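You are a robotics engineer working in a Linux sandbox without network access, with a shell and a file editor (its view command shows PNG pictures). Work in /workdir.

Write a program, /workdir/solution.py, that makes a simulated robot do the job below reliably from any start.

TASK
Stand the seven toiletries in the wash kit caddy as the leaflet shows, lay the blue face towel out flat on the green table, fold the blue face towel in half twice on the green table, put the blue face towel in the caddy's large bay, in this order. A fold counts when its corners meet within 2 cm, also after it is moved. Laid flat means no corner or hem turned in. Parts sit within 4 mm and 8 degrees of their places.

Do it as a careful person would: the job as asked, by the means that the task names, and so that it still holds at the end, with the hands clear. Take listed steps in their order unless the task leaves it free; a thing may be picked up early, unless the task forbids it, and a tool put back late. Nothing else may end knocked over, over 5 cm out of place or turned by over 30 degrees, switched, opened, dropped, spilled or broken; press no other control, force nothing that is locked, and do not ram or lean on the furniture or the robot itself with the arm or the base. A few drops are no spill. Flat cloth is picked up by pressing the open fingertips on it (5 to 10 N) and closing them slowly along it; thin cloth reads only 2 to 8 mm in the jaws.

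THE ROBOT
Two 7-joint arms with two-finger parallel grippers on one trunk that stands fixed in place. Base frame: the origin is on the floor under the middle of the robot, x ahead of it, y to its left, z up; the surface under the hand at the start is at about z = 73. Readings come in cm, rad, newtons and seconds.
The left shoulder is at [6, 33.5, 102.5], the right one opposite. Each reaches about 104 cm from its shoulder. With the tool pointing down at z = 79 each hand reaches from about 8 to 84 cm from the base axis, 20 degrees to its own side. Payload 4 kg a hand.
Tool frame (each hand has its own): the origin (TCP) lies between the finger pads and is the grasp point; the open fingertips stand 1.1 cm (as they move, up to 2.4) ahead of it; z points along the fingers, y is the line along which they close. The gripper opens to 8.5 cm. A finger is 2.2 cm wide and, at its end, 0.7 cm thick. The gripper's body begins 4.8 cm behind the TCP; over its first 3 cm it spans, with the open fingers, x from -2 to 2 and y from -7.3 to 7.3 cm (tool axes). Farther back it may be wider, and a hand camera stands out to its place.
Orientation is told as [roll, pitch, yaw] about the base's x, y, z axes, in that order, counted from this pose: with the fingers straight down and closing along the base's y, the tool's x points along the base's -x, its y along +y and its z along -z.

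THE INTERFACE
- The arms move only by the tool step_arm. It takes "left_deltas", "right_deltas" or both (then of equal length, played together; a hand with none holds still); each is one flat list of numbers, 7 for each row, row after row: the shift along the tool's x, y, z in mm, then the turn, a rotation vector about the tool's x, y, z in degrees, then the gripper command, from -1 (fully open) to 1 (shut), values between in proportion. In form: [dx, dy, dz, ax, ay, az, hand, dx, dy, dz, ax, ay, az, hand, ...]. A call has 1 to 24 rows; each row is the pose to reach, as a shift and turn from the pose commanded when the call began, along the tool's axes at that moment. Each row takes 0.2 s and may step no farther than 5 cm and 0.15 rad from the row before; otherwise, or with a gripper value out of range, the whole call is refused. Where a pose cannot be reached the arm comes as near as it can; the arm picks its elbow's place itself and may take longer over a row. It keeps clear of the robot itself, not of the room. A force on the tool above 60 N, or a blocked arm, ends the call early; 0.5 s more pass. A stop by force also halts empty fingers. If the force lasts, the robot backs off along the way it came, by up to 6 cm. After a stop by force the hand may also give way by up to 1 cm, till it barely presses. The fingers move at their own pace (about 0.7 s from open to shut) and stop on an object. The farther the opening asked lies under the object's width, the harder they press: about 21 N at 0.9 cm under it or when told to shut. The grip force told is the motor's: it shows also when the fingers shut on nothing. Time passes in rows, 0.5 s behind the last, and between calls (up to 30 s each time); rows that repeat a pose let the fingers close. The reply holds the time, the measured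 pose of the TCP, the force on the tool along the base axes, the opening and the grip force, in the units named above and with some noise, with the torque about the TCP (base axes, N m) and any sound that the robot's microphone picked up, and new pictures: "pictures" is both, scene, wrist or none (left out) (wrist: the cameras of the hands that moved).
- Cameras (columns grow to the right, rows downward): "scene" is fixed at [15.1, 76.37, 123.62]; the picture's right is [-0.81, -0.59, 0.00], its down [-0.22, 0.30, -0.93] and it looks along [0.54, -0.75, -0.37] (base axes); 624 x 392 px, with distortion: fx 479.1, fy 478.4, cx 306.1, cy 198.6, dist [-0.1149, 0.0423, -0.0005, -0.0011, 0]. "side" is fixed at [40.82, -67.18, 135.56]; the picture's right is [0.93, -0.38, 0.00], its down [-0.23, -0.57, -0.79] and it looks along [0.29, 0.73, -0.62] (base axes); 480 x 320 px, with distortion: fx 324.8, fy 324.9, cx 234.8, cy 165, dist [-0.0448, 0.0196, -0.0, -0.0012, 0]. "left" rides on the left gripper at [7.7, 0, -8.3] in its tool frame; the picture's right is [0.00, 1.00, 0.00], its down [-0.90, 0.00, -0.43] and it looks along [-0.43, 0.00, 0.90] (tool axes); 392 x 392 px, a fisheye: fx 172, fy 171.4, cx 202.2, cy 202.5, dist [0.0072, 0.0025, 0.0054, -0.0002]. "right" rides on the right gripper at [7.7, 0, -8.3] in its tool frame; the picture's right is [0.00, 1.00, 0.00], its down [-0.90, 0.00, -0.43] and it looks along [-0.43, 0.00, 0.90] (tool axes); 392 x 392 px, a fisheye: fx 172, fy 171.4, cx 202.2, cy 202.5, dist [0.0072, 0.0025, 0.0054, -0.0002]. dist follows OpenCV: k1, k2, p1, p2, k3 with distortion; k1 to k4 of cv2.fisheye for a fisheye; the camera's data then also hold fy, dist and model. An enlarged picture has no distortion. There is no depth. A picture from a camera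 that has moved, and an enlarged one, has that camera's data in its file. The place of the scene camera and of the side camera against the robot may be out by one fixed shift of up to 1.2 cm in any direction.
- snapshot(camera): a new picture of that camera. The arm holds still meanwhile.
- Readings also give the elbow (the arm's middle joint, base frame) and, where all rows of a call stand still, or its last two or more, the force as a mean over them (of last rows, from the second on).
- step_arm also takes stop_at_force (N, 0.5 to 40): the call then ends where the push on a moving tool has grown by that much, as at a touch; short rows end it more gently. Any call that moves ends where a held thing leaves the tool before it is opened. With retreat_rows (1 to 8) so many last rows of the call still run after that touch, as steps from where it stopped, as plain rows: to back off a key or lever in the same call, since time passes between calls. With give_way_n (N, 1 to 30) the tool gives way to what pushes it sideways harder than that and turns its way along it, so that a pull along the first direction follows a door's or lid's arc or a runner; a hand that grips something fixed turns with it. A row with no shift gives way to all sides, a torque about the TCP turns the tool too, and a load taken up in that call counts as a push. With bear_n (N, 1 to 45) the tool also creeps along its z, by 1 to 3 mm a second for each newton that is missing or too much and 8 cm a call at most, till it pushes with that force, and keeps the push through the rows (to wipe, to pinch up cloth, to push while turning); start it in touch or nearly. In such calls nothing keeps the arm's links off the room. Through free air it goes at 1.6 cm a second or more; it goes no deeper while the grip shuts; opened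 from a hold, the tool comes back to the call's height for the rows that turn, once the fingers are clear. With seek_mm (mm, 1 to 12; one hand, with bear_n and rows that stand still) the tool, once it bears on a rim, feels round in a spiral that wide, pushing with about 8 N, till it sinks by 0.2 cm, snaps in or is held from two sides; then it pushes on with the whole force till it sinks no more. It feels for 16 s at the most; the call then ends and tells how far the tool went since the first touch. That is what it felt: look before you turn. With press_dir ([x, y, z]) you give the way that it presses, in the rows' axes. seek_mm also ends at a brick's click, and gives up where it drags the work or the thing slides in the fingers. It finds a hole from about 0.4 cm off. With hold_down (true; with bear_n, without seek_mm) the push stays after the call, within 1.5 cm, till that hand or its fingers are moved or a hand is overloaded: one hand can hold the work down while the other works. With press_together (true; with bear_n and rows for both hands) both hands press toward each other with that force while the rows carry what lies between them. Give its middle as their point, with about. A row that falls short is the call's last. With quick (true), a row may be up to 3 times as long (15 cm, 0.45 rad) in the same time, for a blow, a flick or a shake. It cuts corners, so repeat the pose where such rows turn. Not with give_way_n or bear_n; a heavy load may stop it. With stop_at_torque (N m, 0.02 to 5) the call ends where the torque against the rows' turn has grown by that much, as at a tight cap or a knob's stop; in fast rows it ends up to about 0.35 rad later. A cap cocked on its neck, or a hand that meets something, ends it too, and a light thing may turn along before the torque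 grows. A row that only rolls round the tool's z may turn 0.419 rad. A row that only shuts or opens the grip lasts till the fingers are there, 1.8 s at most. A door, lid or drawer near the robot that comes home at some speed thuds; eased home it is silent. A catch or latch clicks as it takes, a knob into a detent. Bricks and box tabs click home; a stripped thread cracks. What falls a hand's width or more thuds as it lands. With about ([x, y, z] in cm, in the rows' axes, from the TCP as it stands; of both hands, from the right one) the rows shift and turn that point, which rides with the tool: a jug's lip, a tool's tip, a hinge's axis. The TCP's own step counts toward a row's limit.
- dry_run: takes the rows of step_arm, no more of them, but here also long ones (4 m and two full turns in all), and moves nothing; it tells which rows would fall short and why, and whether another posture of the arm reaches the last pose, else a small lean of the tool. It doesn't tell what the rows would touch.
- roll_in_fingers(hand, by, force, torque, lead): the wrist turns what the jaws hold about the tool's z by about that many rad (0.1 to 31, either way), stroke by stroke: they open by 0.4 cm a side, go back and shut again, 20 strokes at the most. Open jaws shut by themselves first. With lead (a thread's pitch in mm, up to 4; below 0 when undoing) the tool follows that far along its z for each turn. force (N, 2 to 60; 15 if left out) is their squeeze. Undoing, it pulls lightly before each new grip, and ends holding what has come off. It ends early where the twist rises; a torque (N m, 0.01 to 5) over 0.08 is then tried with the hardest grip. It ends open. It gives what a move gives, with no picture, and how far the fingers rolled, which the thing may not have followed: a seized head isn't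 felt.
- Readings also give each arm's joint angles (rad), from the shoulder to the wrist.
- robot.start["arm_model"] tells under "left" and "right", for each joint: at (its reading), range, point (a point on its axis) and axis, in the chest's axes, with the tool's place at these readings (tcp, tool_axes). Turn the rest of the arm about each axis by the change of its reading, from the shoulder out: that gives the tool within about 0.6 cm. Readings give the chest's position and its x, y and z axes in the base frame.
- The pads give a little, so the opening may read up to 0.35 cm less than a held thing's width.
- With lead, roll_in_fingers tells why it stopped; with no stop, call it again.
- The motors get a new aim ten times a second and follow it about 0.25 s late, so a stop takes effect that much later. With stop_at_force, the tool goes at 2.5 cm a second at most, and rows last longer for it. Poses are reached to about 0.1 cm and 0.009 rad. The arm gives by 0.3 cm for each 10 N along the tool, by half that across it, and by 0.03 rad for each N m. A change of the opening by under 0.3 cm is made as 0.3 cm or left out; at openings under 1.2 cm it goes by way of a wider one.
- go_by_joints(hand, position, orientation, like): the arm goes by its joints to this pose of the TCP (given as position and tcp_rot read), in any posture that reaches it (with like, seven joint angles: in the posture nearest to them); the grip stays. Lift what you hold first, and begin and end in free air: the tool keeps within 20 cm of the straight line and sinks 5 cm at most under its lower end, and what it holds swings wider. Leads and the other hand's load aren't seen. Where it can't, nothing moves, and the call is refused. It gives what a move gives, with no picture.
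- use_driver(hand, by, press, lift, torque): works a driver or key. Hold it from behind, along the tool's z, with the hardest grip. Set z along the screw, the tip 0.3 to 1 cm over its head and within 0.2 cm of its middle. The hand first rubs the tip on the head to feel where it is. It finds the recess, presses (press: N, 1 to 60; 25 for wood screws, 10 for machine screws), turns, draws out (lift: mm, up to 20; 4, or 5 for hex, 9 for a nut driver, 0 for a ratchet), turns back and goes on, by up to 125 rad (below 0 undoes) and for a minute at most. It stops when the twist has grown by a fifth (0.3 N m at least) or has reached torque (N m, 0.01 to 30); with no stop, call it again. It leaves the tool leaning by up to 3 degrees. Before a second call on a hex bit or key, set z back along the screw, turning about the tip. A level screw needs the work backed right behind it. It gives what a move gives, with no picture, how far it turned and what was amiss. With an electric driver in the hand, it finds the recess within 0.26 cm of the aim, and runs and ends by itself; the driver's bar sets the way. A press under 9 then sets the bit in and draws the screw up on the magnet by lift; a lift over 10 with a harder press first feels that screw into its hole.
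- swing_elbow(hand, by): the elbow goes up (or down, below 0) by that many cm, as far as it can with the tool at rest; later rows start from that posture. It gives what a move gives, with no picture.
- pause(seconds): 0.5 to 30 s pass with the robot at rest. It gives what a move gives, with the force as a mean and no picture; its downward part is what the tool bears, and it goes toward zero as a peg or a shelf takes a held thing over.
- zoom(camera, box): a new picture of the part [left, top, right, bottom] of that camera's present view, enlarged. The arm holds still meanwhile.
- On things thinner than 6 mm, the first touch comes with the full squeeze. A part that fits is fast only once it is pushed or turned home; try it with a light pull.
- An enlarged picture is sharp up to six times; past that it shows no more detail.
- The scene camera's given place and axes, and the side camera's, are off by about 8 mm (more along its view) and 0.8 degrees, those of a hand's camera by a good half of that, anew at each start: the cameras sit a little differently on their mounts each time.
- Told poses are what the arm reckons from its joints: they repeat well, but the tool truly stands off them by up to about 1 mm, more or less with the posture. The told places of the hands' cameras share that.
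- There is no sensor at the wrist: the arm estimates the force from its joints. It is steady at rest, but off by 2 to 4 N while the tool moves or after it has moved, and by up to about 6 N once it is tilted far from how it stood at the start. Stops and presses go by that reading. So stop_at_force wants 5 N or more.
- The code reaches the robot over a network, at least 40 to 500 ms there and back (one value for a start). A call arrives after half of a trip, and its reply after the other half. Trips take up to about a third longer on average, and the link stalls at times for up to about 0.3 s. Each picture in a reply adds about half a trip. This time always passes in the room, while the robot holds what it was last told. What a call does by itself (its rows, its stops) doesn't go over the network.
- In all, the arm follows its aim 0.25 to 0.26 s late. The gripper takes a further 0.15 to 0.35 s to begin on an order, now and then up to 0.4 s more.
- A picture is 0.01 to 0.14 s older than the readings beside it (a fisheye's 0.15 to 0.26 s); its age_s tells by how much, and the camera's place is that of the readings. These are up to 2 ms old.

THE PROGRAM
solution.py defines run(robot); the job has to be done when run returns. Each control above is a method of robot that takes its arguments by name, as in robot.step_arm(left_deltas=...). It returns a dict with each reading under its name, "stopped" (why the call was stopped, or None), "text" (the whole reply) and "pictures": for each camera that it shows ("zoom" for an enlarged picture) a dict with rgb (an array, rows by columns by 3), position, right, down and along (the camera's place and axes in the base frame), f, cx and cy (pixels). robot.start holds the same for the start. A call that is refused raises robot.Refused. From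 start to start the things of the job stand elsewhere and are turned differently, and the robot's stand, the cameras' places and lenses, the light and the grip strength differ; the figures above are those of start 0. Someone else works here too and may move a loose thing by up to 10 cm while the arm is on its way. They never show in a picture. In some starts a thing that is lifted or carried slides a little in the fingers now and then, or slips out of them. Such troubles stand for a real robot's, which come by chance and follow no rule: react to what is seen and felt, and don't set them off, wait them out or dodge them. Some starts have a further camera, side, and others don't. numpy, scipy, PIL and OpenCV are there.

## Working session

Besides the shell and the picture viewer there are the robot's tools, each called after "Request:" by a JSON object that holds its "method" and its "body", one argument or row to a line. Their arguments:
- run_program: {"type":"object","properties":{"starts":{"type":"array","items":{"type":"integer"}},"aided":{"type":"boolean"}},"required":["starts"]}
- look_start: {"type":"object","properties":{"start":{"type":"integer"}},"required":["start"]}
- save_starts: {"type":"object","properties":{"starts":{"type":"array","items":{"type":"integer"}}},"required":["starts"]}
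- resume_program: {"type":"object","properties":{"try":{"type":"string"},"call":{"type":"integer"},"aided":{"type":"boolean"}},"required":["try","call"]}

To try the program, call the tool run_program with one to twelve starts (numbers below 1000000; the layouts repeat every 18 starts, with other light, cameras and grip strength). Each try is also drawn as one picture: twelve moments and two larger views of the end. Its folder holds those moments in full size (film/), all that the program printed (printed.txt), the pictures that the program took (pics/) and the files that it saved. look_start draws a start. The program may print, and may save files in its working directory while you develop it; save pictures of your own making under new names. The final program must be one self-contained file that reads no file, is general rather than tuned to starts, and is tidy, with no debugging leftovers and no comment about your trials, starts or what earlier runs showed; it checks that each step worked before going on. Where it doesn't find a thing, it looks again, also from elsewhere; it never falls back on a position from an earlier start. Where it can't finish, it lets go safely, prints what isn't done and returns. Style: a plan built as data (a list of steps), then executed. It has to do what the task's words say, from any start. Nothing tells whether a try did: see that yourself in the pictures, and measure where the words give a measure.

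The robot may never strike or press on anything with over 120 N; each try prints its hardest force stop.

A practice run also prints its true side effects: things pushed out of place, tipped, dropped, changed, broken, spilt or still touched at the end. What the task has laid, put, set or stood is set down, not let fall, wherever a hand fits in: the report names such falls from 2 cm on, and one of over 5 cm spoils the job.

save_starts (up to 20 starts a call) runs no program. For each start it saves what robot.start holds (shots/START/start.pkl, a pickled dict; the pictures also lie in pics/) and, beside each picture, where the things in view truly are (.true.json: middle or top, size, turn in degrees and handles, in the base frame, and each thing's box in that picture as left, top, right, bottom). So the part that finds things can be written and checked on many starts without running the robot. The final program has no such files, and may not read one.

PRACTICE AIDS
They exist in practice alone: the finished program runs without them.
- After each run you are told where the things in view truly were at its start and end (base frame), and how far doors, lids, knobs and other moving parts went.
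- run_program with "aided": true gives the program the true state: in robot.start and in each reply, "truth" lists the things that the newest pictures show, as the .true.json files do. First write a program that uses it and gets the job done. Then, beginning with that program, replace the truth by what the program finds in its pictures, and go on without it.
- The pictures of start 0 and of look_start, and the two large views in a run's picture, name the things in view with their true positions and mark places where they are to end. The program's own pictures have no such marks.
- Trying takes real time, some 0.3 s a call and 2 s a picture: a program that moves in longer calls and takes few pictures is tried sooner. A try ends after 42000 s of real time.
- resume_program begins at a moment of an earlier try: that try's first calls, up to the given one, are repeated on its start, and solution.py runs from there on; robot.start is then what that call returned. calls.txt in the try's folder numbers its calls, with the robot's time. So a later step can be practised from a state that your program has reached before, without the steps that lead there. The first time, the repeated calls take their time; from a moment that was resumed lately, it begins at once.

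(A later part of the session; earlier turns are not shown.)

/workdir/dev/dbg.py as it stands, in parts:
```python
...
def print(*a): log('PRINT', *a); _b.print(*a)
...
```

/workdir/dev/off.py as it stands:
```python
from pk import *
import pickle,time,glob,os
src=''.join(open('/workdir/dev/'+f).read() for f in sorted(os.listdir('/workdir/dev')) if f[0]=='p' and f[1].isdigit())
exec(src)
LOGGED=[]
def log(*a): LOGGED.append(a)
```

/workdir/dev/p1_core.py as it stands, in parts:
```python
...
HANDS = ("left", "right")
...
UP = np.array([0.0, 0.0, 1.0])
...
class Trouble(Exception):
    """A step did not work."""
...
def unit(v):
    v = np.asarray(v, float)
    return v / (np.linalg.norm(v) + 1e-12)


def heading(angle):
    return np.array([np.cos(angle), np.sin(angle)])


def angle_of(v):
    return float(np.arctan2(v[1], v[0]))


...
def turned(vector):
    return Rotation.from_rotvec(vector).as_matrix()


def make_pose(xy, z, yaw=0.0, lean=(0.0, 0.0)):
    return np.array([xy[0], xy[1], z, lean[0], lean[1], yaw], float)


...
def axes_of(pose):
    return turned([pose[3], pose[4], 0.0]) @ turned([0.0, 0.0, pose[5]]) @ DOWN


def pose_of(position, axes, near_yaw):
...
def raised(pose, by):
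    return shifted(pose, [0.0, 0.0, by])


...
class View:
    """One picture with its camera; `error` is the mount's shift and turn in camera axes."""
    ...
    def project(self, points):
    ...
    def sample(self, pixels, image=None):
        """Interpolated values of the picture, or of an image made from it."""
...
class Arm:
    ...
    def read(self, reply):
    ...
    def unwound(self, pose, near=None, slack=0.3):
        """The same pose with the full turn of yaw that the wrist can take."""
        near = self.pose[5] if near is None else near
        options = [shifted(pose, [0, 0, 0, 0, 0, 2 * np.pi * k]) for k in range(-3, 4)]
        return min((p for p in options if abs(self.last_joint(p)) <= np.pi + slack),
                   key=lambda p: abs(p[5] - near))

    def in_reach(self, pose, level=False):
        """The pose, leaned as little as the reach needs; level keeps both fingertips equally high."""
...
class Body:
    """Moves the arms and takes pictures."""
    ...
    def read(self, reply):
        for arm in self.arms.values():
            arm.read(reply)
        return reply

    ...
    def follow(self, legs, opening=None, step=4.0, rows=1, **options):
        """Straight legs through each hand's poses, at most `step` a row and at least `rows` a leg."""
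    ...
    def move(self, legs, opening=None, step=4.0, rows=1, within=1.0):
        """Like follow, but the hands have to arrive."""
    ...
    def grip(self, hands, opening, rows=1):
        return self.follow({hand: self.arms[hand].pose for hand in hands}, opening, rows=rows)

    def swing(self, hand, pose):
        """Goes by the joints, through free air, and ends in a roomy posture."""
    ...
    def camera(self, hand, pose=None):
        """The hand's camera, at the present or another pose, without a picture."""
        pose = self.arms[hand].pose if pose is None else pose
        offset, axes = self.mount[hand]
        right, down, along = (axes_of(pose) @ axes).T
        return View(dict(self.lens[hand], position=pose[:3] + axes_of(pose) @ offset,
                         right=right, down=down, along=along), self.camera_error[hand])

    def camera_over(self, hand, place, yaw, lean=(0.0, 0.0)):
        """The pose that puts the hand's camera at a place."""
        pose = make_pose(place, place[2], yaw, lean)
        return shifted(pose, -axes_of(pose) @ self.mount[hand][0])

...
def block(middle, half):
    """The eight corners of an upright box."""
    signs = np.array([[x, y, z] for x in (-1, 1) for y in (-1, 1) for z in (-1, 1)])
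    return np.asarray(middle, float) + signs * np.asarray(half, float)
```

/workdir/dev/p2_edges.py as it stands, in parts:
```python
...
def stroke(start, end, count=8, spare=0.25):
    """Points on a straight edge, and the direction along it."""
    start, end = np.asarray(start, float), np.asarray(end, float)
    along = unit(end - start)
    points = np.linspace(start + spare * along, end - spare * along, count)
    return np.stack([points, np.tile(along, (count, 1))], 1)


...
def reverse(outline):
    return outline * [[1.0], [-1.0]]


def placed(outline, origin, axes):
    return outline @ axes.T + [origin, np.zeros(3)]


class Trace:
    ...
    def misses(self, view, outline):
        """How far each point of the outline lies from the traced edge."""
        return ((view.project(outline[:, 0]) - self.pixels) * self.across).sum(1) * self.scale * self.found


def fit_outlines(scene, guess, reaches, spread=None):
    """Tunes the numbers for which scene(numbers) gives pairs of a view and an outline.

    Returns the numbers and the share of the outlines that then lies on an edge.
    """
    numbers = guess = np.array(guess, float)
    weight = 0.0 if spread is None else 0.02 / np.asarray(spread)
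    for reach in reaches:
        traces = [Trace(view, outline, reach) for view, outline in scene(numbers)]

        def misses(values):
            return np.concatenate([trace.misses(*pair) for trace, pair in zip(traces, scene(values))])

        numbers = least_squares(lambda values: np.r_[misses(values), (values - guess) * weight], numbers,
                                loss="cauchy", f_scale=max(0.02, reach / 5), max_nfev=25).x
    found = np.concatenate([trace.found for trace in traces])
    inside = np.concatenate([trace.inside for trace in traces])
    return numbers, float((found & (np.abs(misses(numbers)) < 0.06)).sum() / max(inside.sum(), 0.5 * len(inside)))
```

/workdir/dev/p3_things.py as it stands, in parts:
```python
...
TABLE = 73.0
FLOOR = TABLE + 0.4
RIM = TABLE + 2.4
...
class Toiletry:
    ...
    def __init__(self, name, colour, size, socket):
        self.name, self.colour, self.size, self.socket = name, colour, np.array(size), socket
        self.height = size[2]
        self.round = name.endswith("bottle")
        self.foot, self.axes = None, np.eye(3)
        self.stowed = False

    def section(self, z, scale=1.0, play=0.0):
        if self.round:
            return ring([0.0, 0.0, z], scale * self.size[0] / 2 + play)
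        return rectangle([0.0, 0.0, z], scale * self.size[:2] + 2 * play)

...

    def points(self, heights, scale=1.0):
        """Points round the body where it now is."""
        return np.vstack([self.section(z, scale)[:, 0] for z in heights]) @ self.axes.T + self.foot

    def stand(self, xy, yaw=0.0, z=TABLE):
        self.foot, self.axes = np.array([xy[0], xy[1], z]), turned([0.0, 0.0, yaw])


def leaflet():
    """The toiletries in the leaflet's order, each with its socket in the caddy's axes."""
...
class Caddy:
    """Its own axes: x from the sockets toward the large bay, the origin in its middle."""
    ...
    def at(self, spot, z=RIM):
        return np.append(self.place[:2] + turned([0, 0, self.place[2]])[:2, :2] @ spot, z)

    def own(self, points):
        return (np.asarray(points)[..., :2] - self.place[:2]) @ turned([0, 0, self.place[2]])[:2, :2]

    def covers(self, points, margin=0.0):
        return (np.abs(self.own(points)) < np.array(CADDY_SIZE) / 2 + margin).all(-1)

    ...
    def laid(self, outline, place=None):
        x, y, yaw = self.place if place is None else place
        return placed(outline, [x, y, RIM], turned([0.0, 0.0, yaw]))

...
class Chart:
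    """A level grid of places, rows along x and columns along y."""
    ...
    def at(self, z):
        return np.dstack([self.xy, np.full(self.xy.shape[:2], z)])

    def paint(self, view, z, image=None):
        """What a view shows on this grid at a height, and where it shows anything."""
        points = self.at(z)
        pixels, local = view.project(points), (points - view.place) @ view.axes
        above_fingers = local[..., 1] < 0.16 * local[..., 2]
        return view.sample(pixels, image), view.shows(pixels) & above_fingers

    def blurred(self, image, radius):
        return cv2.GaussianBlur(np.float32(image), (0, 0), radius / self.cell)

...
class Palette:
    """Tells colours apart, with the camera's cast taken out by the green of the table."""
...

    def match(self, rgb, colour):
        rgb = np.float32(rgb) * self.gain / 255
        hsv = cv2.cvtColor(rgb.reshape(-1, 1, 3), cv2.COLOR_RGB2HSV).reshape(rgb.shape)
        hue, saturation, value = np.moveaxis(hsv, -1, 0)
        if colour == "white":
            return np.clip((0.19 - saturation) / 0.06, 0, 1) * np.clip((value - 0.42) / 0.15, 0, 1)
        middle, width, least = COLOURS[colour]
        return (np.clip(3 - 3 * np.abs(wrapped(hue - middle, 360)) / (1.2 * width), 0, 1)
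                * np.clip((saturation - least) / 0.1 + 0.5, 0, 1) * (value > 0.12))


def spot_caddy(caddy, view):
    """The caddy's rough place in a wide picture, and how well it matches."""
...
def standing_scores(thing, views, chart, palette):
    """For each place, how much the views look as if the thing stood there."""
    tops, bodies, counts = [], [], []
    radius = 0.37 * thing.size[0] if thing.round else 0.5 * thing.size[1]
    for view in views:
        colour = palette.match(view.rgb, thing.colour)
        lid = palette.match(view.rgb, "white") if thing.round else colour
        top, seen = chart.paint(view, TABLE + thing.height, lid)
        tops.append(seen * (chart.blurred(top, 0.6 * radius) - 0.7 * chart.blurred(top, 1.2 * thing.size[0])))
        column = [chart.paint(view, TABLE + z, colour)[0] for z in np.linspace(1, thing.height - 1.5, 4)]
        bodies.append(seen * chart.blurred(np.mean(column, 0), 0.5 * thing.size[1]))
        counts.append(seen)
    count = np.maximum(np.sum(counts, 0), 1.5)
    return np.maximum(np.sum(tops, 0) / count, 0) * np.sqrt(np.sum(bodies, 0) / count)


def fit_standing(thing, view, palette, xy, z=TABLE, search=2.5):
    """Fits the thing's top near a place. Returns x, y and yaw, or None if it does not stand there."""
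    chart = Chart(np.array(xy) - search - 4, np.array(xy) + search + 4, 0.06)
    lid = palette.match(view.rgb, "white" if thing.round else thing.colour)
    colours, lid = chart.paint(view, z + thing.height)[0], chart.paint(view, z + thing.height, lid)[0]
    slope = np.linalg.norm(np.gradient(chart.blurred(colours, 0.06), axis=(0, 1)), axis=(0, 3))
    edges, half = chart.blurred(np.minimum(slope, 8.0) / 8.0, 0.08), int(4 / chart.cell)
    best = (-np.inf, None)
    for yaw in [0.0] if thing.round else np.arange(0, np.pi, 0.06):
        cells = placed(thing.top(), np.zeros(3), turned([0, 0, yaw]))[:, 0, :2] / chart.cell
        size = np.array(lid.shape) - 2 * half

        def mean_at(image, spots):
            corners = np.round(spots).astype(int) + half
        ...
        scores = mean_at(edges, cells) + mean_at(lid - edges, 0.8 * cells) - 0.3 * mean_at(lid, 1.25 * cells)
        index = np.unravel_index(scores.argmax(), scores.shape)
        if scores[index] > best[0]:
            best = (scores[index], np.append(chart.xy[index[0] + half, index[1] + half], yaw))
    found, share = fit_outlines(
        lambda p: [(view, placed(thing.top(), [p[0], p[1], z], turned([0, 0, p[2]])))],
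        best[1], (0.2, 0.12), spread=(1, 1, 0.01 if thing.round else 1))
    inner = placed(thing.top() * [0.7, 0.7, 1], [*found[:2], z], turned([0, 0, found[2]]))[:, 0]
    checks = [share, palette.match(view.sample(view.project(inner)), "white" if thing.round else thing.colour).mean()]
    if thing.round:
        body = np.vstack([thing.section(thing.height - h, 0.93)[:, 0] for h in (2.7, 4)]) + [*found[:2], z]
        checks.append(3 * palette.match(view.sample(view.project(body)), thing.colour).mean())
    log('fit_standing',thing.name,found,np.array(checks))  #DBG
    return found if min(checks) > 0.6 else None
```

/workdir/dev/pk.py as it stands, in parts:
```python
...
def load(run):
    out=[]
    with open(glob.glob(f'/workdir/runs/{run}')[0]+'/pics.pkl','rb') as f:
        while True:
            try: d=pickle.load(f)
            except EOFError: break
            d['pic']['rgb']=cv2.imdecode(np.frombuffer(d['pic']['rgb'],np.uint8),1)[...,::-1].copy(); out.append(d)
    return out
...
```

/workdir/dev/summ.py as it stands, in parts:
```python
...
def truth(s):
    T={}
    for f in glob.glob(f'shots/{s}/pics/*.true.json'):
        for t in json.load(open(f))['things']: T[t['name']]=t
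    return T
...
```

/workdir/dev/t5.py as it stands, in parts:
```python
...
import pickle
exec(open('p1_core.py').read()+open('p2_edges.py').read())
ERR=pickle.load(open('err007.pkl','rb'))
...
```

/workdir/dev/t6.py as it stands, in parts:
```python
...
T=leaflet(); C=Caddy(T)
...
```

View /workdir/dev/a.png

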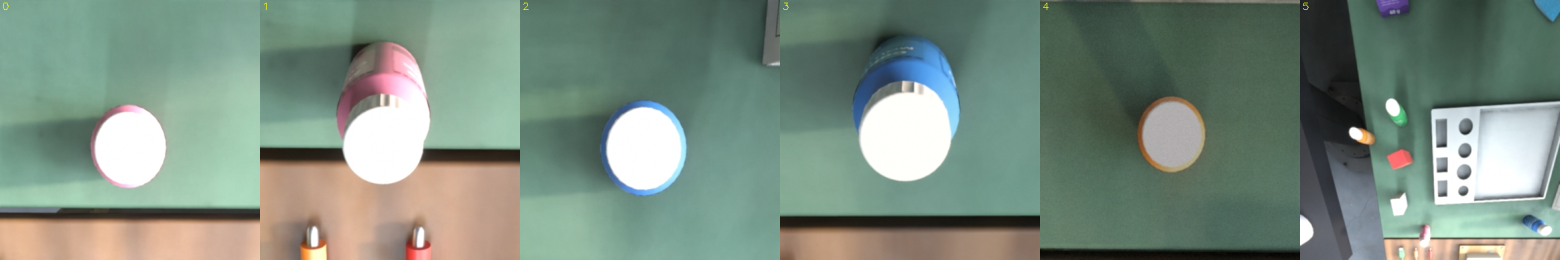

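```bash
cd /workdir/dev; python3 - <<'E'
s=open('p3_things.py').read()
s=s.replace('''    def match(self, rgb, colour):
        rgb = np.float32(rgb) * self.gain / 255
        hsv = cv2.cvtColor(rgb.reshape(-1, 1, 3), cv2.COLOR_RGB2HSV).reshape(rgb.shape)
        hue, saturation, value = np.moveaxis(hsv, -1, 0)
        if colour == "white":
            return np.clip((0.19 - saturation) / 0.06, 0, 1) * np.clip((value - 0.42) / 0.15, 0, 1)
''','''    def match(self, view, colour):
        """An image that tells, from 0 to 1, where the view has that colour."""
        rgb = cv2.GaussianBlur(np.float32(view.rgb), (0, 0), 0.6) * self.gain / 255
        hue, saturation, value = np.moveaxis(cv2.cvtColor(rgb, cv2.COLOR_RGB2HSV), -1, 0)
        if colour == "white":
            bright = np.clip(1.1 * np.median(value), 0.3, 0.45)
            return np.clip((0.2 - saturation) / 0.06, 0, 1) * np.clip((value - bright) / 0.12, 0, 1)
''')
s=s.replace('''        colour = palette.match(view.rgb, thing.colour)
        lid = palette.match(view.rgb, "white") if thing.round else colour
        top, seen = chart.paint(view, TABLE + thing.height, lid)
''','''        colour = palette.match(view, thing.colour)
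        top, seen = chart.paint(view, TABLE + thing.height, palette.match(view, thing.top_colour))
''')
s=s.replace('''        self.round = name.endswith("bottle")
''','''        self.round = name.endswith("bottle")
        self.top_colour = "white" if self.round else colour
''')
s=s.replace('''    lid = palette.match(view.rgb, "white" if thing.round else thing.colour)
    colours, lid = chart.paint(view, z + thing.height)[0], chart.paint(view, z + thing.height, lid)[0]
''','''    top_colour = palette.match(view, thing.top_colour)
    colours, lid = (chart.paint(view, z + thing.height, image)[0] for image in (view.rgb, top_colour))
''')
a=s.index("    checks = [share,")
s=s[:a]+'''    body = np.vstack([thing.section(thing.height - h, 0.93)[:, 0] for h in (2.7, 4)]) + [*found[:2], z]
    top_share = view.sample(view.project(inner), top_colour).mean()
    body_share = view.sample(view.project(body), palette.match(view, thing.colour)).mean() if thing.round else 1
    log('fit_standing',thing.name,found,np.array([share,top_share,body_share]))  #DBG
    return found if share > (0.45 if thing.round else 0.6) and top_share > 0.5 and body_share > 0.06 else None


def fit_held(thing, view, foot, axes, tool):
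    """The foot and axes of a thing in the fingers, from a guess, and how well they fit."""
    def pose(values):
        turn = turned(tool @ values[3:])
        pivot = foot + 0.6 * thing.height * axes[:, 2]
        return pivot + turn @ (foot - pivot) + tool @ values[:3], turn @ axes

    outline = thing.outline((view.place - foot) @ axes)
    values, share = fit_outlines(lambda values: [(view, placed(outline, *pose(values)))], np.zeros(6),
                                 (0.35, 0.2, 0.12), spread=(0.5, 0.1, 0.5, 0.02, 0.1, 0.01))
    log('fit_held',thing.name,values[:3],np.degrees(values[3:]),round(share,2))  #DBG
    return (*pose(values), share)
'''
s=s.replace('''    def points(self, heights, scale=1.0):''','''    def outline(self, eye):
        """The edges that bound it, seen from a point above and beside it, in its own axes."""
        base = self.section(0.05)
        facing = ((eye - base[:, 0]) * np.cross(base[:, 1], UP)).sum(1) > 0
        edges = [self.top(), reverse(base[facing])]
        for index in np.flatnonzero(facing != np.roll(facing, 1)):
            before, after = base[index - 1, 0], base[index, 0]
            low = (before + after) / 2
            if not self.round:
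                low[:2] = np.sign(low[:2]) * self.size[:2] / 2
            side = stroke(low, low + UP * (self.height - 5.0))
            edges.append(side if facing[index] else reverse(side))
        edges[1:] = [reverse(edge) for edge in edges[1:]]
        return np.vstack(edges)

    def points(self, heights, scale=1.0):''')
s=s.replace('''        counts.append(seen)
    count = np.maximum(np.sum(counts, 0), 1.5)
    return np.maximum(np.sum(tops, 0) / count, 0) * np.sqrt(np.sum(bodies, 0) / count)
''','''        grounds.append(seen * chart.paint(view, TABLE, palette.match(view, "table"))[0])
        counts.append(seen)
    count = np.maximum(np.sum(counts, 0), 1.5)
    on_table = np.minimum(chart.blurred(np.max(grounds, 0), 2.0) / 0.6, 1.0) ** 2
    return np.maximum(np.sum(tops, 0) / count, 0) * np.sqrt(np.sum(bodies, 0) / count) * on_table
''').replace("tops, bodies, counts = [], [], []","tops, bodies, grounds, counts = [], [], [], []")
open('p3_things.py','w').write(s)
s=open('p2_edges.py').read()
s=s.replace('''    return numbers, float((found & (np.abs(misses(numbers)) < 0.06)).sum() / max(inside.sum(), 0.5 * len(inside)))
''','''    near = np.abs(misses(numbers)) < np.maximum(0.06, np.concatenate([trace.scale for trace in traces]))
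    return numbers, float((found & near).sum() / max(inside.sum(), 0.5 * len(inside)))
''')
open('p2_edges.py','w').write(s)
E
cat > p4_toiletries.py <<'E'


# ---------------------------------------------------------------- looking round

PARKED = make_pose((35.0, 52.0), 103.0, 0.9)


class Job:
    """The robot and what it knows of the things."""

    def __init__(self, robot):
        self.body = Body(robot)
        self.left, self.right = (self.body.arms[hand] for hand in HANDS)
        self.toiletries = leaflet()
        self.caddy = Caddy(self.toiletries)
        self.palette = Palette()

    def rise(self, hand, z):
        arm = self.body.arms[hand]
        if arm.pose[2] < z - 0.5:
            self.body.move({hand: arm.in_reach(make_pose(arm.pose, z, arm.pose[5]))}, within=2.0)

    def go(self, hand, pose, opening=None):
        """Takes an empty hand to a pose high over the table."""
        arm = self.body.arms[hand]
        pose = arm.in_reach(arm.unwound(pose))
        self.rise(hand, min(pose[2], TABLE + 20))
        if abs(pose[5] - arm.pose[5]) > 1.7:
            self.rise(hand, TABLE + 22)
            self.body.swing(hand, arm.in_reach(make_pose(pose, max(pose[2], TABLE + 22), pose[5])))
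        self.body.move({hand: pose}, opening)

    def park(self, hand):
        arm = self.body.arms[hand]
        self.rise(hand, PARKED[2] - 6)
        self.body.swing(hand, arm.unwound(PARKED * [1, arm.side, 1, 1, 1, arm.side], near=0.0))

    def view_from(self, place, yaw, points, hand="right"):
        self.go(hand, self.body.camera_over(hand, place, yaw))
        return self.body.look(hand, points)


def find_caddy(job):
    """Finds the caddy, and on it the true mount of the right hand's camera."""
    caddy, body = job.caddy, job.body
    for place in ((50, -22, 116), (44, -42, 114), (48, 4, 114), (36, -16, 118)):
        view = job.view_from(place, -1.0, block([place[0] + 8, place[1], TABLE], [28, 28, 0]))
        caddy.place, score = spot_caddy(caddy, view)
        log('spot',caddy.place,score)  #DBG
        if score < 0.3:
            continue
        views, deck = [], caddy.laid(caddy.edges())[:, 0]
        for offset, height, yaw in (((-7, 16), 40, -1.6), ((-7, -14), 40, -1.6), ((0, 0), 36, -2.9),
                                    ((0, 0), 29, -4.3)):
            eye = deck.mean(0) + [*offset, height]
            views.append(job.view_from(eye, yaw, np.vstack([deck + 2 * UP, deck - 2 * UP])))
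        values, share = fit_outlines(
            lambda p: [(View(view.picture, p[3:]), caddy.laid(caddy.edges(), p[:3])) for view in views],
            np.r_[caddy.place, np.zeros(6)], (1.2, 0.8, 0.6, 0.4, 0.25, 0.15),
            spread=(9, 9, 1, 0.5, 0.5, 0.5, 0.01, 0.01, 0.01))
        log('calib',values[:6],np.degrees(values[6:]),share)  #DBG
        if share > 0.6:
            caddy.place, body.camera_error["right"] = values[:3], values[3:]
            chart = Chart(caddy.place[:2] - 25, caddy.place[:2] + 25, 0.5)
            colours, seen = chart.paint(view, TABLE)
            beside = seen & caddy.covers(chart.xy, 6.0) & ~caddy.covers(chart.xy, 2.5)
            greenish = beside & (colours[..., 1] > 1.1 * colours[..., 0]) & (colours[..., 1] > 0.95 * colours[..., 2])
            job.palette = Palette(np.median(colours[greenish], 0))
            return
    raise Trouble("the caddy was not found")


def follow_caddy(job, view, reaches=(0.3, 0.15)):
    """Refits the caddy in a view; tells whether it was there."""
    caddy = job.caddy
    place, share = fit_outlines(lambda p: [(view, caddy.laid(caddy.edges(), p))], caddy.place, reaches,
                                spread=(0.5, 0.5, 0.005))
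    log('caddy',place-caddy.place,round(share,2))  #DBG
    if share > 0.45:
        caddy.place = place
    return share > 0.45


def survey(job, shift=(0.0, 0.0)):
    """Views of the table round the caddy from three places."""
    views = []
    for offset in ((-14, -14), (-19, 4), (-17, 24)):
        place = job.caddy.place[:2] + offset + shift
        place[0] = np.clip(place[0], 36, 54)
        views.append(job.view_from([*place, TABLE + 41], -1.57, block([place[0] + 4, place[1], RIM], [27, 23, 0])))
    return views


def find_toiletries(job, shift=(0.0, 0.0)):
    """Notes the likely places of all toiletries that are not stowed."""
    views = survey(job, shift)
    chart = Chart(job.caddy.place[:2] - [46, 34], job.caddy.place[:2] + [22, 54], 0.25)
    for thing in job.toiletries:
        if not thing.stowed:
            scores = standing_scores(thing, views, chart, job.palette) * ~job.caddy.covers(chart.xy, 0.5)
            peaks = list(chart.peaks(scores, 3, 4.5))
            log('peaks',thing.name,peaks)  #DBG
            thing.likely = [xy for xy, score in peaks if score > max(0.05, 0.3 * peaks[0][1])]
            thing.foot = None
            if thing.likely:
                thing.stand(thing.likely[0])


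# ---------------------------------------------------------------- standing the toiletries in the caddy

def look_down_on(job, thing, xy, yaw, z=TABLE):
    """Measures a standing thing from straight above; tells whether it is there."""
    eye = [*xy, max(z + thing.height + 19, TABLE + 27)]
    view = job.view_from(eye, yaw, block([*xy, z + thing.height], [4.5, 4.5, 0.5]))
    found = fit_standing(thing, view, job.palette, xy, z)
    if found is not None:
        thing.stand(found[:2], found[2], z)
    return found is not None


def locate(job, thing):
    for shift in (None, (0, 0), (7, 9), (-6, -9)):
        if shift is not None:
            find_toiletries(job, shift)
        yaw = -4.7 if thing.round else -1.0
        if any(look_down_on(job, thing, xy, yaw) for xy in thing.likely):
            thing.likely = [thing.foot[:2]]
            return
    raise Trouble(f"the {thing.name} was not found")


def room_for(pose, opening, others):
    """The level gap between the gripper, coming down to a pose, and the things round it."""
    parts = ((-1.1, 1.1, opening / 2 + 1.3, -2.4), (-1.7, 1.7, opening / 2 + 3.3, 1.7),
             (-2.0, 2.0, max(7.0, opening / 2 + 4.0), 3.5), (2.0, 10.5, 3.0, 6.5))
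    gap = 9.0
    for other in others:
        points = other.points(np.linspace(0, other.height, 6))
        x, y = ((points - pose[:3]) @ axes_of(pose)[:, :2]).T
        for back, front, half, bottom in parts:
            beside = np.hypot(np.maximum(np.maximum(back - x, x - front), 0), np.maximum(np.abs(y) - half, 0))
            under = np.maximum(pose[2] + bottom - points[:, 2], 0)
            gap = min(gap, np.hypot(beside, under).min())
    return gap


def plan_grip(job, thing):
    """The grip with the most room at both ends: its pose, the width held, and the yaw at the socket."""
    arm, caddy = job.right, job.caddy
    others = [other for other in job.toiletries if other is not thing and other.foot is not None]
    own_yaw = angle_of(thing.axes[:, 0])
    if thing.round:
        ways = [(yaw, thing.size[0], -1.5 * np.pi, 0.0) for yaw in np.arange(-np.pi, np.pi, 0.13)]
    else:
        ways = [(own_yaw + np.pi * k + turn, thing.size[side], end, 0.25 * side)
                for k in (0, 1) for side, turn, end in ((0, np.pi / 2, 0.0), (1, 0.0, -1.5 * np.pi))]
    best = (-np.inf,)
    for yaw, width, end_yaw, cost in ways:
        end_yaw += caddy.place[2]
        for depth in (2.7, 1.7, 0.7, -0.2) if not thing.round else (2.7, 2.0):
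            pose = arm.unwound(make_pose(thing.foot, thing.foot[2] + thing.height - depth, yaw), end_yaw, slack=0.0)
            end = make_pose(caddy.at(thing.socket), FLOOR + thing.height - depth, end_yaw)
            room = min(room_for(pose, width + 1.0, others), 1.5 * room_for(end, width + 0.7, others))
            merit = min(room, 0.9) + 0.1 * min(room, 2) + 0.1 * depth - 0.07 * abs(pose[5] - end_yaw) - cost
            if room > 0.1 and merit > best[0]:
                best = (merit, pose, width, end_yaw, room)
    if len(best) == 1:
        raise Trouble(f"there is no room to take the {thing.name}")
    log('grip',thing.name,best)  #DBG
    return best[1:4]


def settle(job, pose, within=0.04):
    """Nudges the right hand till a point 5 cm beyond its fingers is at its place."""
    for _ in range(4):
        arm = job.right
        miss = arm.pose[:3] + 5 * arm.axes[:, 2] - pose[:3] - 5 * axes_of(pose)[:, 2]
        if np.linalg.norm(miss[:2]) < within and job.body.miss("right", pose) < 0.25:
            break
        job.body.follow({"right": pose})


def pick(job, thing):
    """Grips a standing toiletry; returns the width held and the yaw for its socket."""
    body, arm = job.body, job.right
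    pose, width, end_yaw = plan_grip(job, thing)
    tallest = max(other.foot[2] + other.height for other in job.toiletries if other.foot is not None)
    high = make_pose(pose, tallest + 4.0, pose[5])
    if abs(high[5] - arm.pose[5]) > 1.7:
        job.rise("right", TABLE + 22)
        body.swing("right", arm.in_reach(make_pose(high, TABLE + 22, high[5])))
    body.move({"right": [arm.in_reach(make_pose(high, max(high[2], arm.pose[2] - 4), high[5])),
                         make_pose(pose, thing.foot[2] + thing.height + 3.2, pose[5])]}, width + 1.0)
    view = body.look("right", block(thing.foot + UP * (thing.height - 1), [3.2, 3.2, 2.0]))
    found = fit_standing(thing, view, job.palette, thing.foot[:2], thing.foot[2], search=1.0)
    if found is None or np.linalg.norm(found[:2] - thing.foot[:2]) > 0.3:
        raise Trouble(f"the {thing.name} has moved")
    stopped = body.follow({"right": pose}, step=0.5, stop_at_force=10)
    if body.miss("right", pose) > 0.6:
        raise Trouble(f"the fingers did not get round the {thing.name} ({stopped})")
    settle(job, pose, 0.06)
    body.grip(["right"], width - 0.6, rows=3)
    if not width - 0.45 < arm.opening < width + 0.3:
        raise Trouble(f"the {thing.name} is not in the fingers")
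    return width, end_yaw


class Hold:
    """Where a toiletry sits in the right hand."""

    def __init__(self, job, thing, width):
        self.job, self.thing, self.width = job, thing, width
        self.note(thing.foot, thing.axes)
        self.foot[1] = 0.0

    def note(self, foot, axes):
        arm = self.job.right
        self.foot, self.axes = (foot - arm.pose[:3]) @ arm.axes, arm.axes.T @ axes

    def now(self):
        arm = self.job.right
        return arm.pose[:3] + arm.axes @ self.foot, arm.axes @ self.axes

    def pose_for(self, foot, yaw):
        """The tool's pose that stands the thing upright at a place, with the fingers closing as at this yaw."""
        up = self.axes[:, 2]
        across = unit(np.array([0.0, 1.0, 0.0]) - up[1] * up)
        if not self.thing.round:
            across = max((sign * side for side in self.axes.T[:2] for sign in (1, -1)), key=lambda side: side[1])
        axes = turned([0.0, 0.0, yaw]) @ np.array([np.cross(across, up), across, up])
        return pose_of(foot - axes @ self.foot, axes, yaw)

    def look(self, also=()):
        """Checks the hold in a picture, which it returns."""
        arm, thing = self.job.right, self.thing
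        if arm.opening < self.width - 0.5:
            raise Trouble(f"the {thing.name} slipped out of the fingers")
        foot, axes = self.now()
        view = self.job.body.look("right", [*block(foot + UP * thing.height / 2, [2.2, 2.2, thing.height / 2]), *also])
        foot, axes, share = fit_held(thing, view, foot, axes, arm.axes)
        log('held',(foot - arm.pose[:3]) @ arm.axes,self.foot)  #DBG
        return view


def insert(job, thing, hold, yaw):
    body, arm, caddy = job.body, job.right, job.caddy
    hold.look()
    goal = caddy.at(thing.socket)
    way = np.linspace(thing.foot[:2], goal[:2], 30)
    tops = [other.foot[2] + other.height for other in job.toiletries if other is not thing
            and other.foot is not None and np.linalg.norm(way - other.foot[:2], axis=1).min() < 9.0]
    z = max([RIM + 2.5, *tops]) + 1.2
    lifted = raised(arm.pose, z - thing.foot[2])
    body.move({"right": [raised(arm.pose, 2.0), lifted]}, step=2.5)
    body.move({"right": hold.pose_for([*goal[:2], z], yaw)}, step=3.0)
    for gap in (1.6, 0.5):
        pose = hold.pose_for(caddy.at(thing.socket, RIM + gap), yaw)
        body.move({"right": pose}, step=1.5)
        settle(job, pose)
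        if not follow_caddy(job, hold.look(block(goal, [5.5, 5.5, 0]))):
            raise Trouble("the caddy has moved")
    settle(job, hold.pose_for(caddy.at(thing.socket, RIM + 0.4), yaw), 0.025)
    body.follow({"right": raised(arm.pose, -1.0)}, step=0.15, stop_at_force=7)
    log('entered',hold.now()[0]-caddy.at(thing.socket),arm.force)  #DBG
    if hold.now()[0][2] > RIM - 0.4:
        body.follow({"right": arm.pose}, rows=4, bear_n=10, seek_mm=4)
    body.follow({"right": raised(arm.pose, FLOOR - 0.05 - hold.now()[0][2])}, step=0.3, stop_at_force=9)
    log('down',hold.now()[0]-caddy.at(thing.socket),arm.force)  #DBG
    if hold.now()[0][2] > FLOOR + 0.5:
        raise Trouble(f"the {thing.name} did not go into its socket")
    hold.look()
    body.grip(["right"], hold.width + 0.7, rows=2)
    body.move({"right": raised(arm.pose, 7.0)}, step=1.5)


def stand_in_caddy(job, thing):
    locate(job, thing)
    width, yaw = pick(job, thing)
    insert(job, thing, Hold(job, thing, width), yaw)
    thing.stowed = look_down_on(job, thing, job.caddy.at(thing.socket)[:2], yaw, FLOOR)
    log('stowed',thing.name,thing.stowed,job.caddy.own(thing.foot)-thing.socket)  #DBG
E
sed -i 's/        self.stowed = False/        self.likely, self.stowed = [], False/' p3_things.py
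cat > e5.py <<'E'


def run(robot):
    job=Job(robot); job.park('left'); find_caddy(job); bad=[]
    for thing in job.toiletries:
        for k in range(2):
            try:
                stand_in_caddy(job,thing); break
            except Trouble as t:
                log('TROUBLE',t); bad.append(str(t)[:40]); job.body.look('right',block(job.right.pose[:3]-3*UP,[9,9,4]))
                if job.right.asked<job.right.opening-.1:
                    job.body.follow({'right':raised(job.right.pose,-9)},step=.4,stop_at_force=7)
                job.body.grip(['right'],job.right.opening+.8,2); thing.likely=[]
    print(sum(t.stowed for t in job.toiletries),bad)
E
cd ..; dev/mk.sh dev/p1_core.py dev/p2_edges.py dev/p3_things.py dev/p4_toiletries.py dev/e5.py dev/dbg.py; cd dev; python3 t6.py | sed 's/np.float64//g' | grep -E "talc|colog"
cat > t7.py <<'E'
from off import *
import sys; os.chdir('..'); from summ import truth
class R: pass
for s in range(18):
    r=R(); r.start=pickle.load(open(f'shots/{s}/start.pkl','rb')); job=Job(r); T=truth(s); c=T['wash kit caddy']; job.caddy.place=np.r_[c['centre'][:2],np.radians(c['yaw']+90)]
    for th in job.toiletries: th.stand(T[th.name]['centre'],np.radians(T[th.name]['yaw']))
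    o=str(s); t0=time.time()
    for th in job.toiletries:
        try:
            p,w,e=plan_grip(job,th); o+=f' | {w} d{73+th.height-p[2]:.1f} r{LOGGED[-1][2][4]:.1f} {np.degrees(p[5]-e):.0f}'
        except Trouble as t: o+=' | NONE'
        th.stand(job.caddy.at(th.socket),job.caddy.place[2]+np.pi/2,FLOOR)
    print(o,round(time.time()-t0,1))
E
python3 t7.py
```

```text
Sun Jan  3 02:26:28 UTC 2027
   colog [((0.3), 0.39), ((2.8), 0.05)]  [ 0.12 -0.11] 0.0 [0.97 1.   0.5 ] [ 0.11 -0.07] 0.0 [1.   1.   0.48] 0.4
   talc  [((0.4), 0.42), ((44.9), 0.36)]  [-0.04 -0.12] 0.1 [1. 1. 1.] [ 0.14 -0.15] 0.1 [1. 1. 1.] 0.4
   colog [((0.4), 0.39), ((2.6), 0.05)]  [0.02 0.04] -0.0 [0.75 0.98 0.52] [ 0.04 -0.03] -0.0 [1.   1.   0.45] 0.4
   talc  [((0.7), 0.62), ((43.0), 0.47)]  [ 0.01 -0.04] -0.3 [1. 1. 1.] [ 0.01 -0.1 ] -0.0 [0.88 1.   1.  ] 0.4
   colog [((0.2), 0.38), ((5.5), 0.0)]  [ 0.05 -0.09] -0.0 [0.97 1.   0.54] [-0.   -0.08] -0.0 [1.   1.   0.37] 0.3
   talc  [((57.1), 0.47), ((46.6), 0.41)]  [ 0.11 -0.1 ] 0.2 [1. 1. 1.] [ 0.09 -0.12] -0.0 [1. 1. 1.] 0.4
   colog [((0.5), 0.17), ((3.5), 0.04)]  [ 0.03 -0.02] 0.0 [0.56 1.   0.13] [-0.05  0.  ] 0.0 [0.78 1.   0.23] 0.3
   talc  [((0.2), 0.78), ((10.7), 0.67)]  [ 0.04 -0.01] 0.4 [1. 1. 1.] [ 0.03 -0.02] 0.4 [1. 1. 1.] 0.4
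   colog [((0.5), 0.42), ((5.0), 0.0)]  [ 0.07 -0.  ] 0.0 [1.   1.   0.51] [0.06 0.  ] 0.0 [1.   1.   0.44] 0.4
   talc  [((0.1), 0.73), ((34.4), 0.49)]  [ 0.03 -0.02] -0.7 [1. 1. 1.] [-0.   -0.03] -0.7 [1. 1. 1.] 0.5
0 | 2.8 d2.7 r2.1 -47 | 2.8 d2.7 r2.0 -2 | 3.3 d2.7 r1.6 28 | 2.4 d2.7 r1.3 -2 | 5.0 d2.7 r2.6 -31 | 3.8 d2.7 r2.5 -122 | 2.4 d2.7 r1.1 58 3.8
1 | 2.8 d2.7 r2.2 -49 | 2.8 d2.7 r1.1 4 | 3.3 d2.7 r1.3 11 | 2.4 d2.7 r1.6 4 | 5.0 d2.7 r2.6 13 | 3.8 d2.7 r1.9 -99 | 2.4 d2.7 r1.1 88 4.4
2 | 2.8 d2.7 r3.3 -3 | 2.8 d2.7 r2.0 -3 | 3.3 d2.7 r1.7 -3 | 2.4 d2.7 r1.6 -3 | 5.0 d2.7 r2.6 -133 | 3.8 d2.7 r2.5 -21 | 2.4 d2.7 r1.1 41 4.4
3 | 2.8 d2.7 r8.1 1 | 2.8 d2.7 r2.0 1 | 3.3 d2.7 r1.6 1 | 2.4 d2.7 r1.6 1 | 5.0 d2.7 r2.6 6 | 3.8 d2.7 r1.9 -112 | 2.4 d2.7 r1.1 -25 4.2
4 | 2.8 d2.7 r2.2 -21 | 2.8 d2.7 r2.0 1 | 3.3 d2.7 r1.6 1 | 2.4 d2.7 r1.6 38 | 5.0 d2.7 r2.6 1 | 3.8 d2.7 r2.5 -29 | 2.4 d2.7 r1.1 -90 4.2
5 | 2.8 d2.7 r4.6 -2 | 2.8 d2.7 r2.0 58 | 3.3 d2.7 r1.7 -2 | 2.4 d2.7 r1.6 -2 | 5.0 d2.7 r2.0 -122 | 3.8 d2.7 r2.5 -109 | 2.4 d2.7 r1.1 100 3.6
6 | 2.8 d2.7 r3.8 -2 | 2.8 d2.7 r2.0 28 | 3.3 d2.7 r1.7 -2 | 2.4 d2.7 r1.6 -2 | 5.0 d2.7 r2.1 -126 | 3.8 d2.7 r0.8 -109 | 3.0 d-0.2 r1.2 -73 3.7
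7 | 2.8 d2.7 r5.6 -2 | 2.8 d2.7 r2.0 -2 | 3.3 d2.7 r1.6 -47 | 2.4 d2.7 r1.6 -2 | 5.0 d2.7 r1.4 -172 | 3.8 d2.7 r2.5 32 | 2.4 d2.7 r1.1 23 4.3
8 | 2.8 d2.7 r2.0 1 | 2.8 d2.7 r2.0 38 | 3.3 d2.7 r1.4 1 | 2.4 d2.7 r1.6 1 | 5.0 d2.7 r2.5 -14 | 3.8 d2.7 r1.4 -66 | 2.4 d2.7 r1.1 94 4.3
9 | 2.8 d2.7 r2.1 -12 | 2.8 d2.7 r2.0 3 | 3.3 d2.7 r1.7 3 | 2.4 d2.7 r1.6 3 | 5.0 d2.7 r1.4 -85 | 3.8 d2.7 r1.0 3 | 3.0 d-0.2 r1.2 -71 4.2
10 | 2.8 d2.7 r2.1 66 | 2.8 d2.7 r2.0 21 | 3.3 d2.7 r1.7 -1 | 2.4 d2.7 r1.6 -1 | 5.0 d2.7 r1.4 -79 | 3.8 d2.7 r2.5 -37 | 2.4 d2.7 r1.1 -17 4.3
11 | 2.8 d2.7 r4.8 -1 | 2.8 d2.7 r2.0 -1 | 3.3 d2.7 r1.7 -1 | 2.4 d2.7 r1.6 -1 | 5.0 d2.7 r1.1 -110 | 3.8 d2.7 r2.5 -18 | 2.4 d2.7 r1.1 -9 4.3
12 | 2.8 d2.7 r2.7 3 | 2.8 d2.7 r2.0 3 | 3.3 d2.7 r1.7 -42 | 2.4 d2.7 r1.6 3 | 5.0 d2.7 r2.6 -125 | 3.8 d2.7 r2.5 16 | 2.4 d2.7 r1.1 32 3.5
13 | 2.8 d2.7 r3.1 -2 | 2.8 d2.7 r2.0 -2 | 3.3 d2.7 r1.6 20 | 2.4 d2.7 r1.6 -2 | 5.0 d2.7 r2.6 -91 | 3.8 d2.7 r1.1 30 | 2.4 d2.7 r1.1 76 3.7
14 | 2.8 d2.7 r2.3 37 | 2.8 d2.7 r2.0 -75 | 3.3 d2.7 r1.6 -30 | 2.4 d2.7 r1.6 -0 | 5.0 d2.7 r1.4 -184 | 3.8 d2.7 r2.5 10 | 2.4 d2.7 r1.1 13 3.7
15 | 2.8 d2.7 r2.6 -17 | 2.8 d2.7 r2.0 65 | 3.3 d2.7 r1.7 -2 | 2.4 d2.7 r1.6 -2 | 5.0 d-0.2 r1.6 22 | 3.8 d1.7 r1.9 -101 | 3.0 d-0.2 r1.2 -62 3.9
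16 | 2.8 d2.7 r2.1 -3 | 2.8 d2.7 r2.0 -3 | 3.3 d2.7 r1.6 -3 | 2.4 d2.7 r1.6 -3 | 5.0 d2.7 r2.6 -6 | 3.8 d2.7 r1.9 -40 | 2.4 d2.7 r1.1 -85 3.6
17 | 2.8 d2.7 r2.0 -47 | 2.8 d2.7 r2.0 -2 | 3.3 d2.7 r1.6 -47 | 2.4 d2.7 r1.6 -2 | 5.0 d1.7 r1.5 -72 | 3.8 d2.7 r2.5 -131 | 2.4 d2.7 r1.1 -39 3.3
```

```bash
cd /workdir/dev; python3 - <<'E'
s=open('p3_things.py').read()
s=s.replace('''        grounds.append(seen * chart.paint(view, TABLE, palette.match(view, "table"))[0])
''','''        shadows.append(np.where(seen, top, 1.0))
''').replace("tops, bodies, grounds, counts","tops, bodies, shadows, counts")
s=s.replace('''    on_table = np.minimum(chart.blurred(np.max(grounds, 0), 2.0) / 0.6, 1.0) ** 2
    return np.maximum(np.sum(tops, 0) / count, 0) * np.sqrt(np.sum(bodies, 0) / count) * on_table
''','''    common = chart.blurred(np.min(shadows, 0) * np.any(counts, 0), 1.2)
    around = np.max([np.roll(common, np.round(5.5 * heading(angle) / chart.cell).astype(int), (0, 1))
                     for angle in np.arange(0, 2 * np.pi, 0.5)], 0)
    return np.maximum(np.sum(tops, 0) / count, 0) * np.sqrt(np.sum(bodies, 0) / count) * (1 - 0.85 * around)
''')
open('p3_things.py','w').write(s)
E
python3 t6.py | sed 's/np.float64//g' | cut -c1-50 | grep -v array | tail -35 | paste - - - - - - - | sed 's/[()]//g; s/\[ *-\?0\.[^|]\{0,8\}\t/\t/g' | cut -c1-330;  cd ..; dev/mk.sh dev/p1_core.py dev/p2_edges.py dev/p3_things.py dev/p4_toiletries.py dev/e5.py dev/dbg.py
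```

```text
   shamp [0.3, 0.44, 24.0, 0.02]  	   colog [0.0, 0.37, 3.0, 0.03]  	   mouth [0.4, 0.37, 42.4, 0.01]  	   lotio [0.2, 0.26, 15.0, 0.01]  	   soap  [0.1, 0.77, 3.1, 0.25]  	   talc  [42.6, 0.46, 0.3, 0.43]  	   tooth [0.5, 0.32, 3.4, 0.1]  [0.1  0.01
   shamp [0.2, 0.23, 25.9, 0.02]  	   colog [0.4, 0.34, 2.6, 0.03]  	   mouth [0.4, 0.13, 3.4, 0.08]  	   lotio [0.1, 0.23, 21.5, 0.01]  	   soap  [1.3, 0.68, 1.8, 0.33]  	   talc  [0.5, 0.6, 19.8, 0.41]  	   tooth [0.3, 0.69, 3.1, 0.17]  [-0.03 -0
   shamp [0.3, 0.18, 18.2, 0.02]  	   colog [0.1, 0.36, 5.6, 0.0]  	   mouth [0.4, 0.31, 2.7, 0.05]  	   lotio [0.2, 0.34, 3.1, 0.02]  	   soap  [0.2, 0.8, 3.0, 0.16]  	   talc  [38.7, 0.52, 44.7, 0.4]  	   tooth [0.3, 0.57, 3.0, 0.21]  [ 0.1  -0
   shamp [0.0, 0.34, 6.9, 0.0]  	   colog [0.5, 0.15, 3.5, 0.03]  	   mouth [0.8, 0.23, 4.1, 0.02]  	   lotio [0.1, 0.41, 3.1, 0.04]  	   soap  [0.1, 0.43, 4.0, 0.09]  	   talc  [0.2, 0.77, 10.9, 0.63]  	   tooth [0.2, 0.68, 2.9, 0.16]  [-0.09  0
   shamp [0.2, 0.3, 22.0, 0.02]  	   colog [0.3, 0.45, 5.0, 0.0]  	   mouth [0.2, 0.14, 51.8, 0.01]  	   lotio [0.2, 0.31, 7.0, 0.02]  	   soap  [0.3, 0.79, 2.8, 0.18]  	   talc  [0.1, 0.73, 28.6, 0.42]  	   tooth [0.5, 0.6, 2.7, 0.22]  [ 0.01 -0.
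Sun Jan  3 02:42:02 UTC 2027
```

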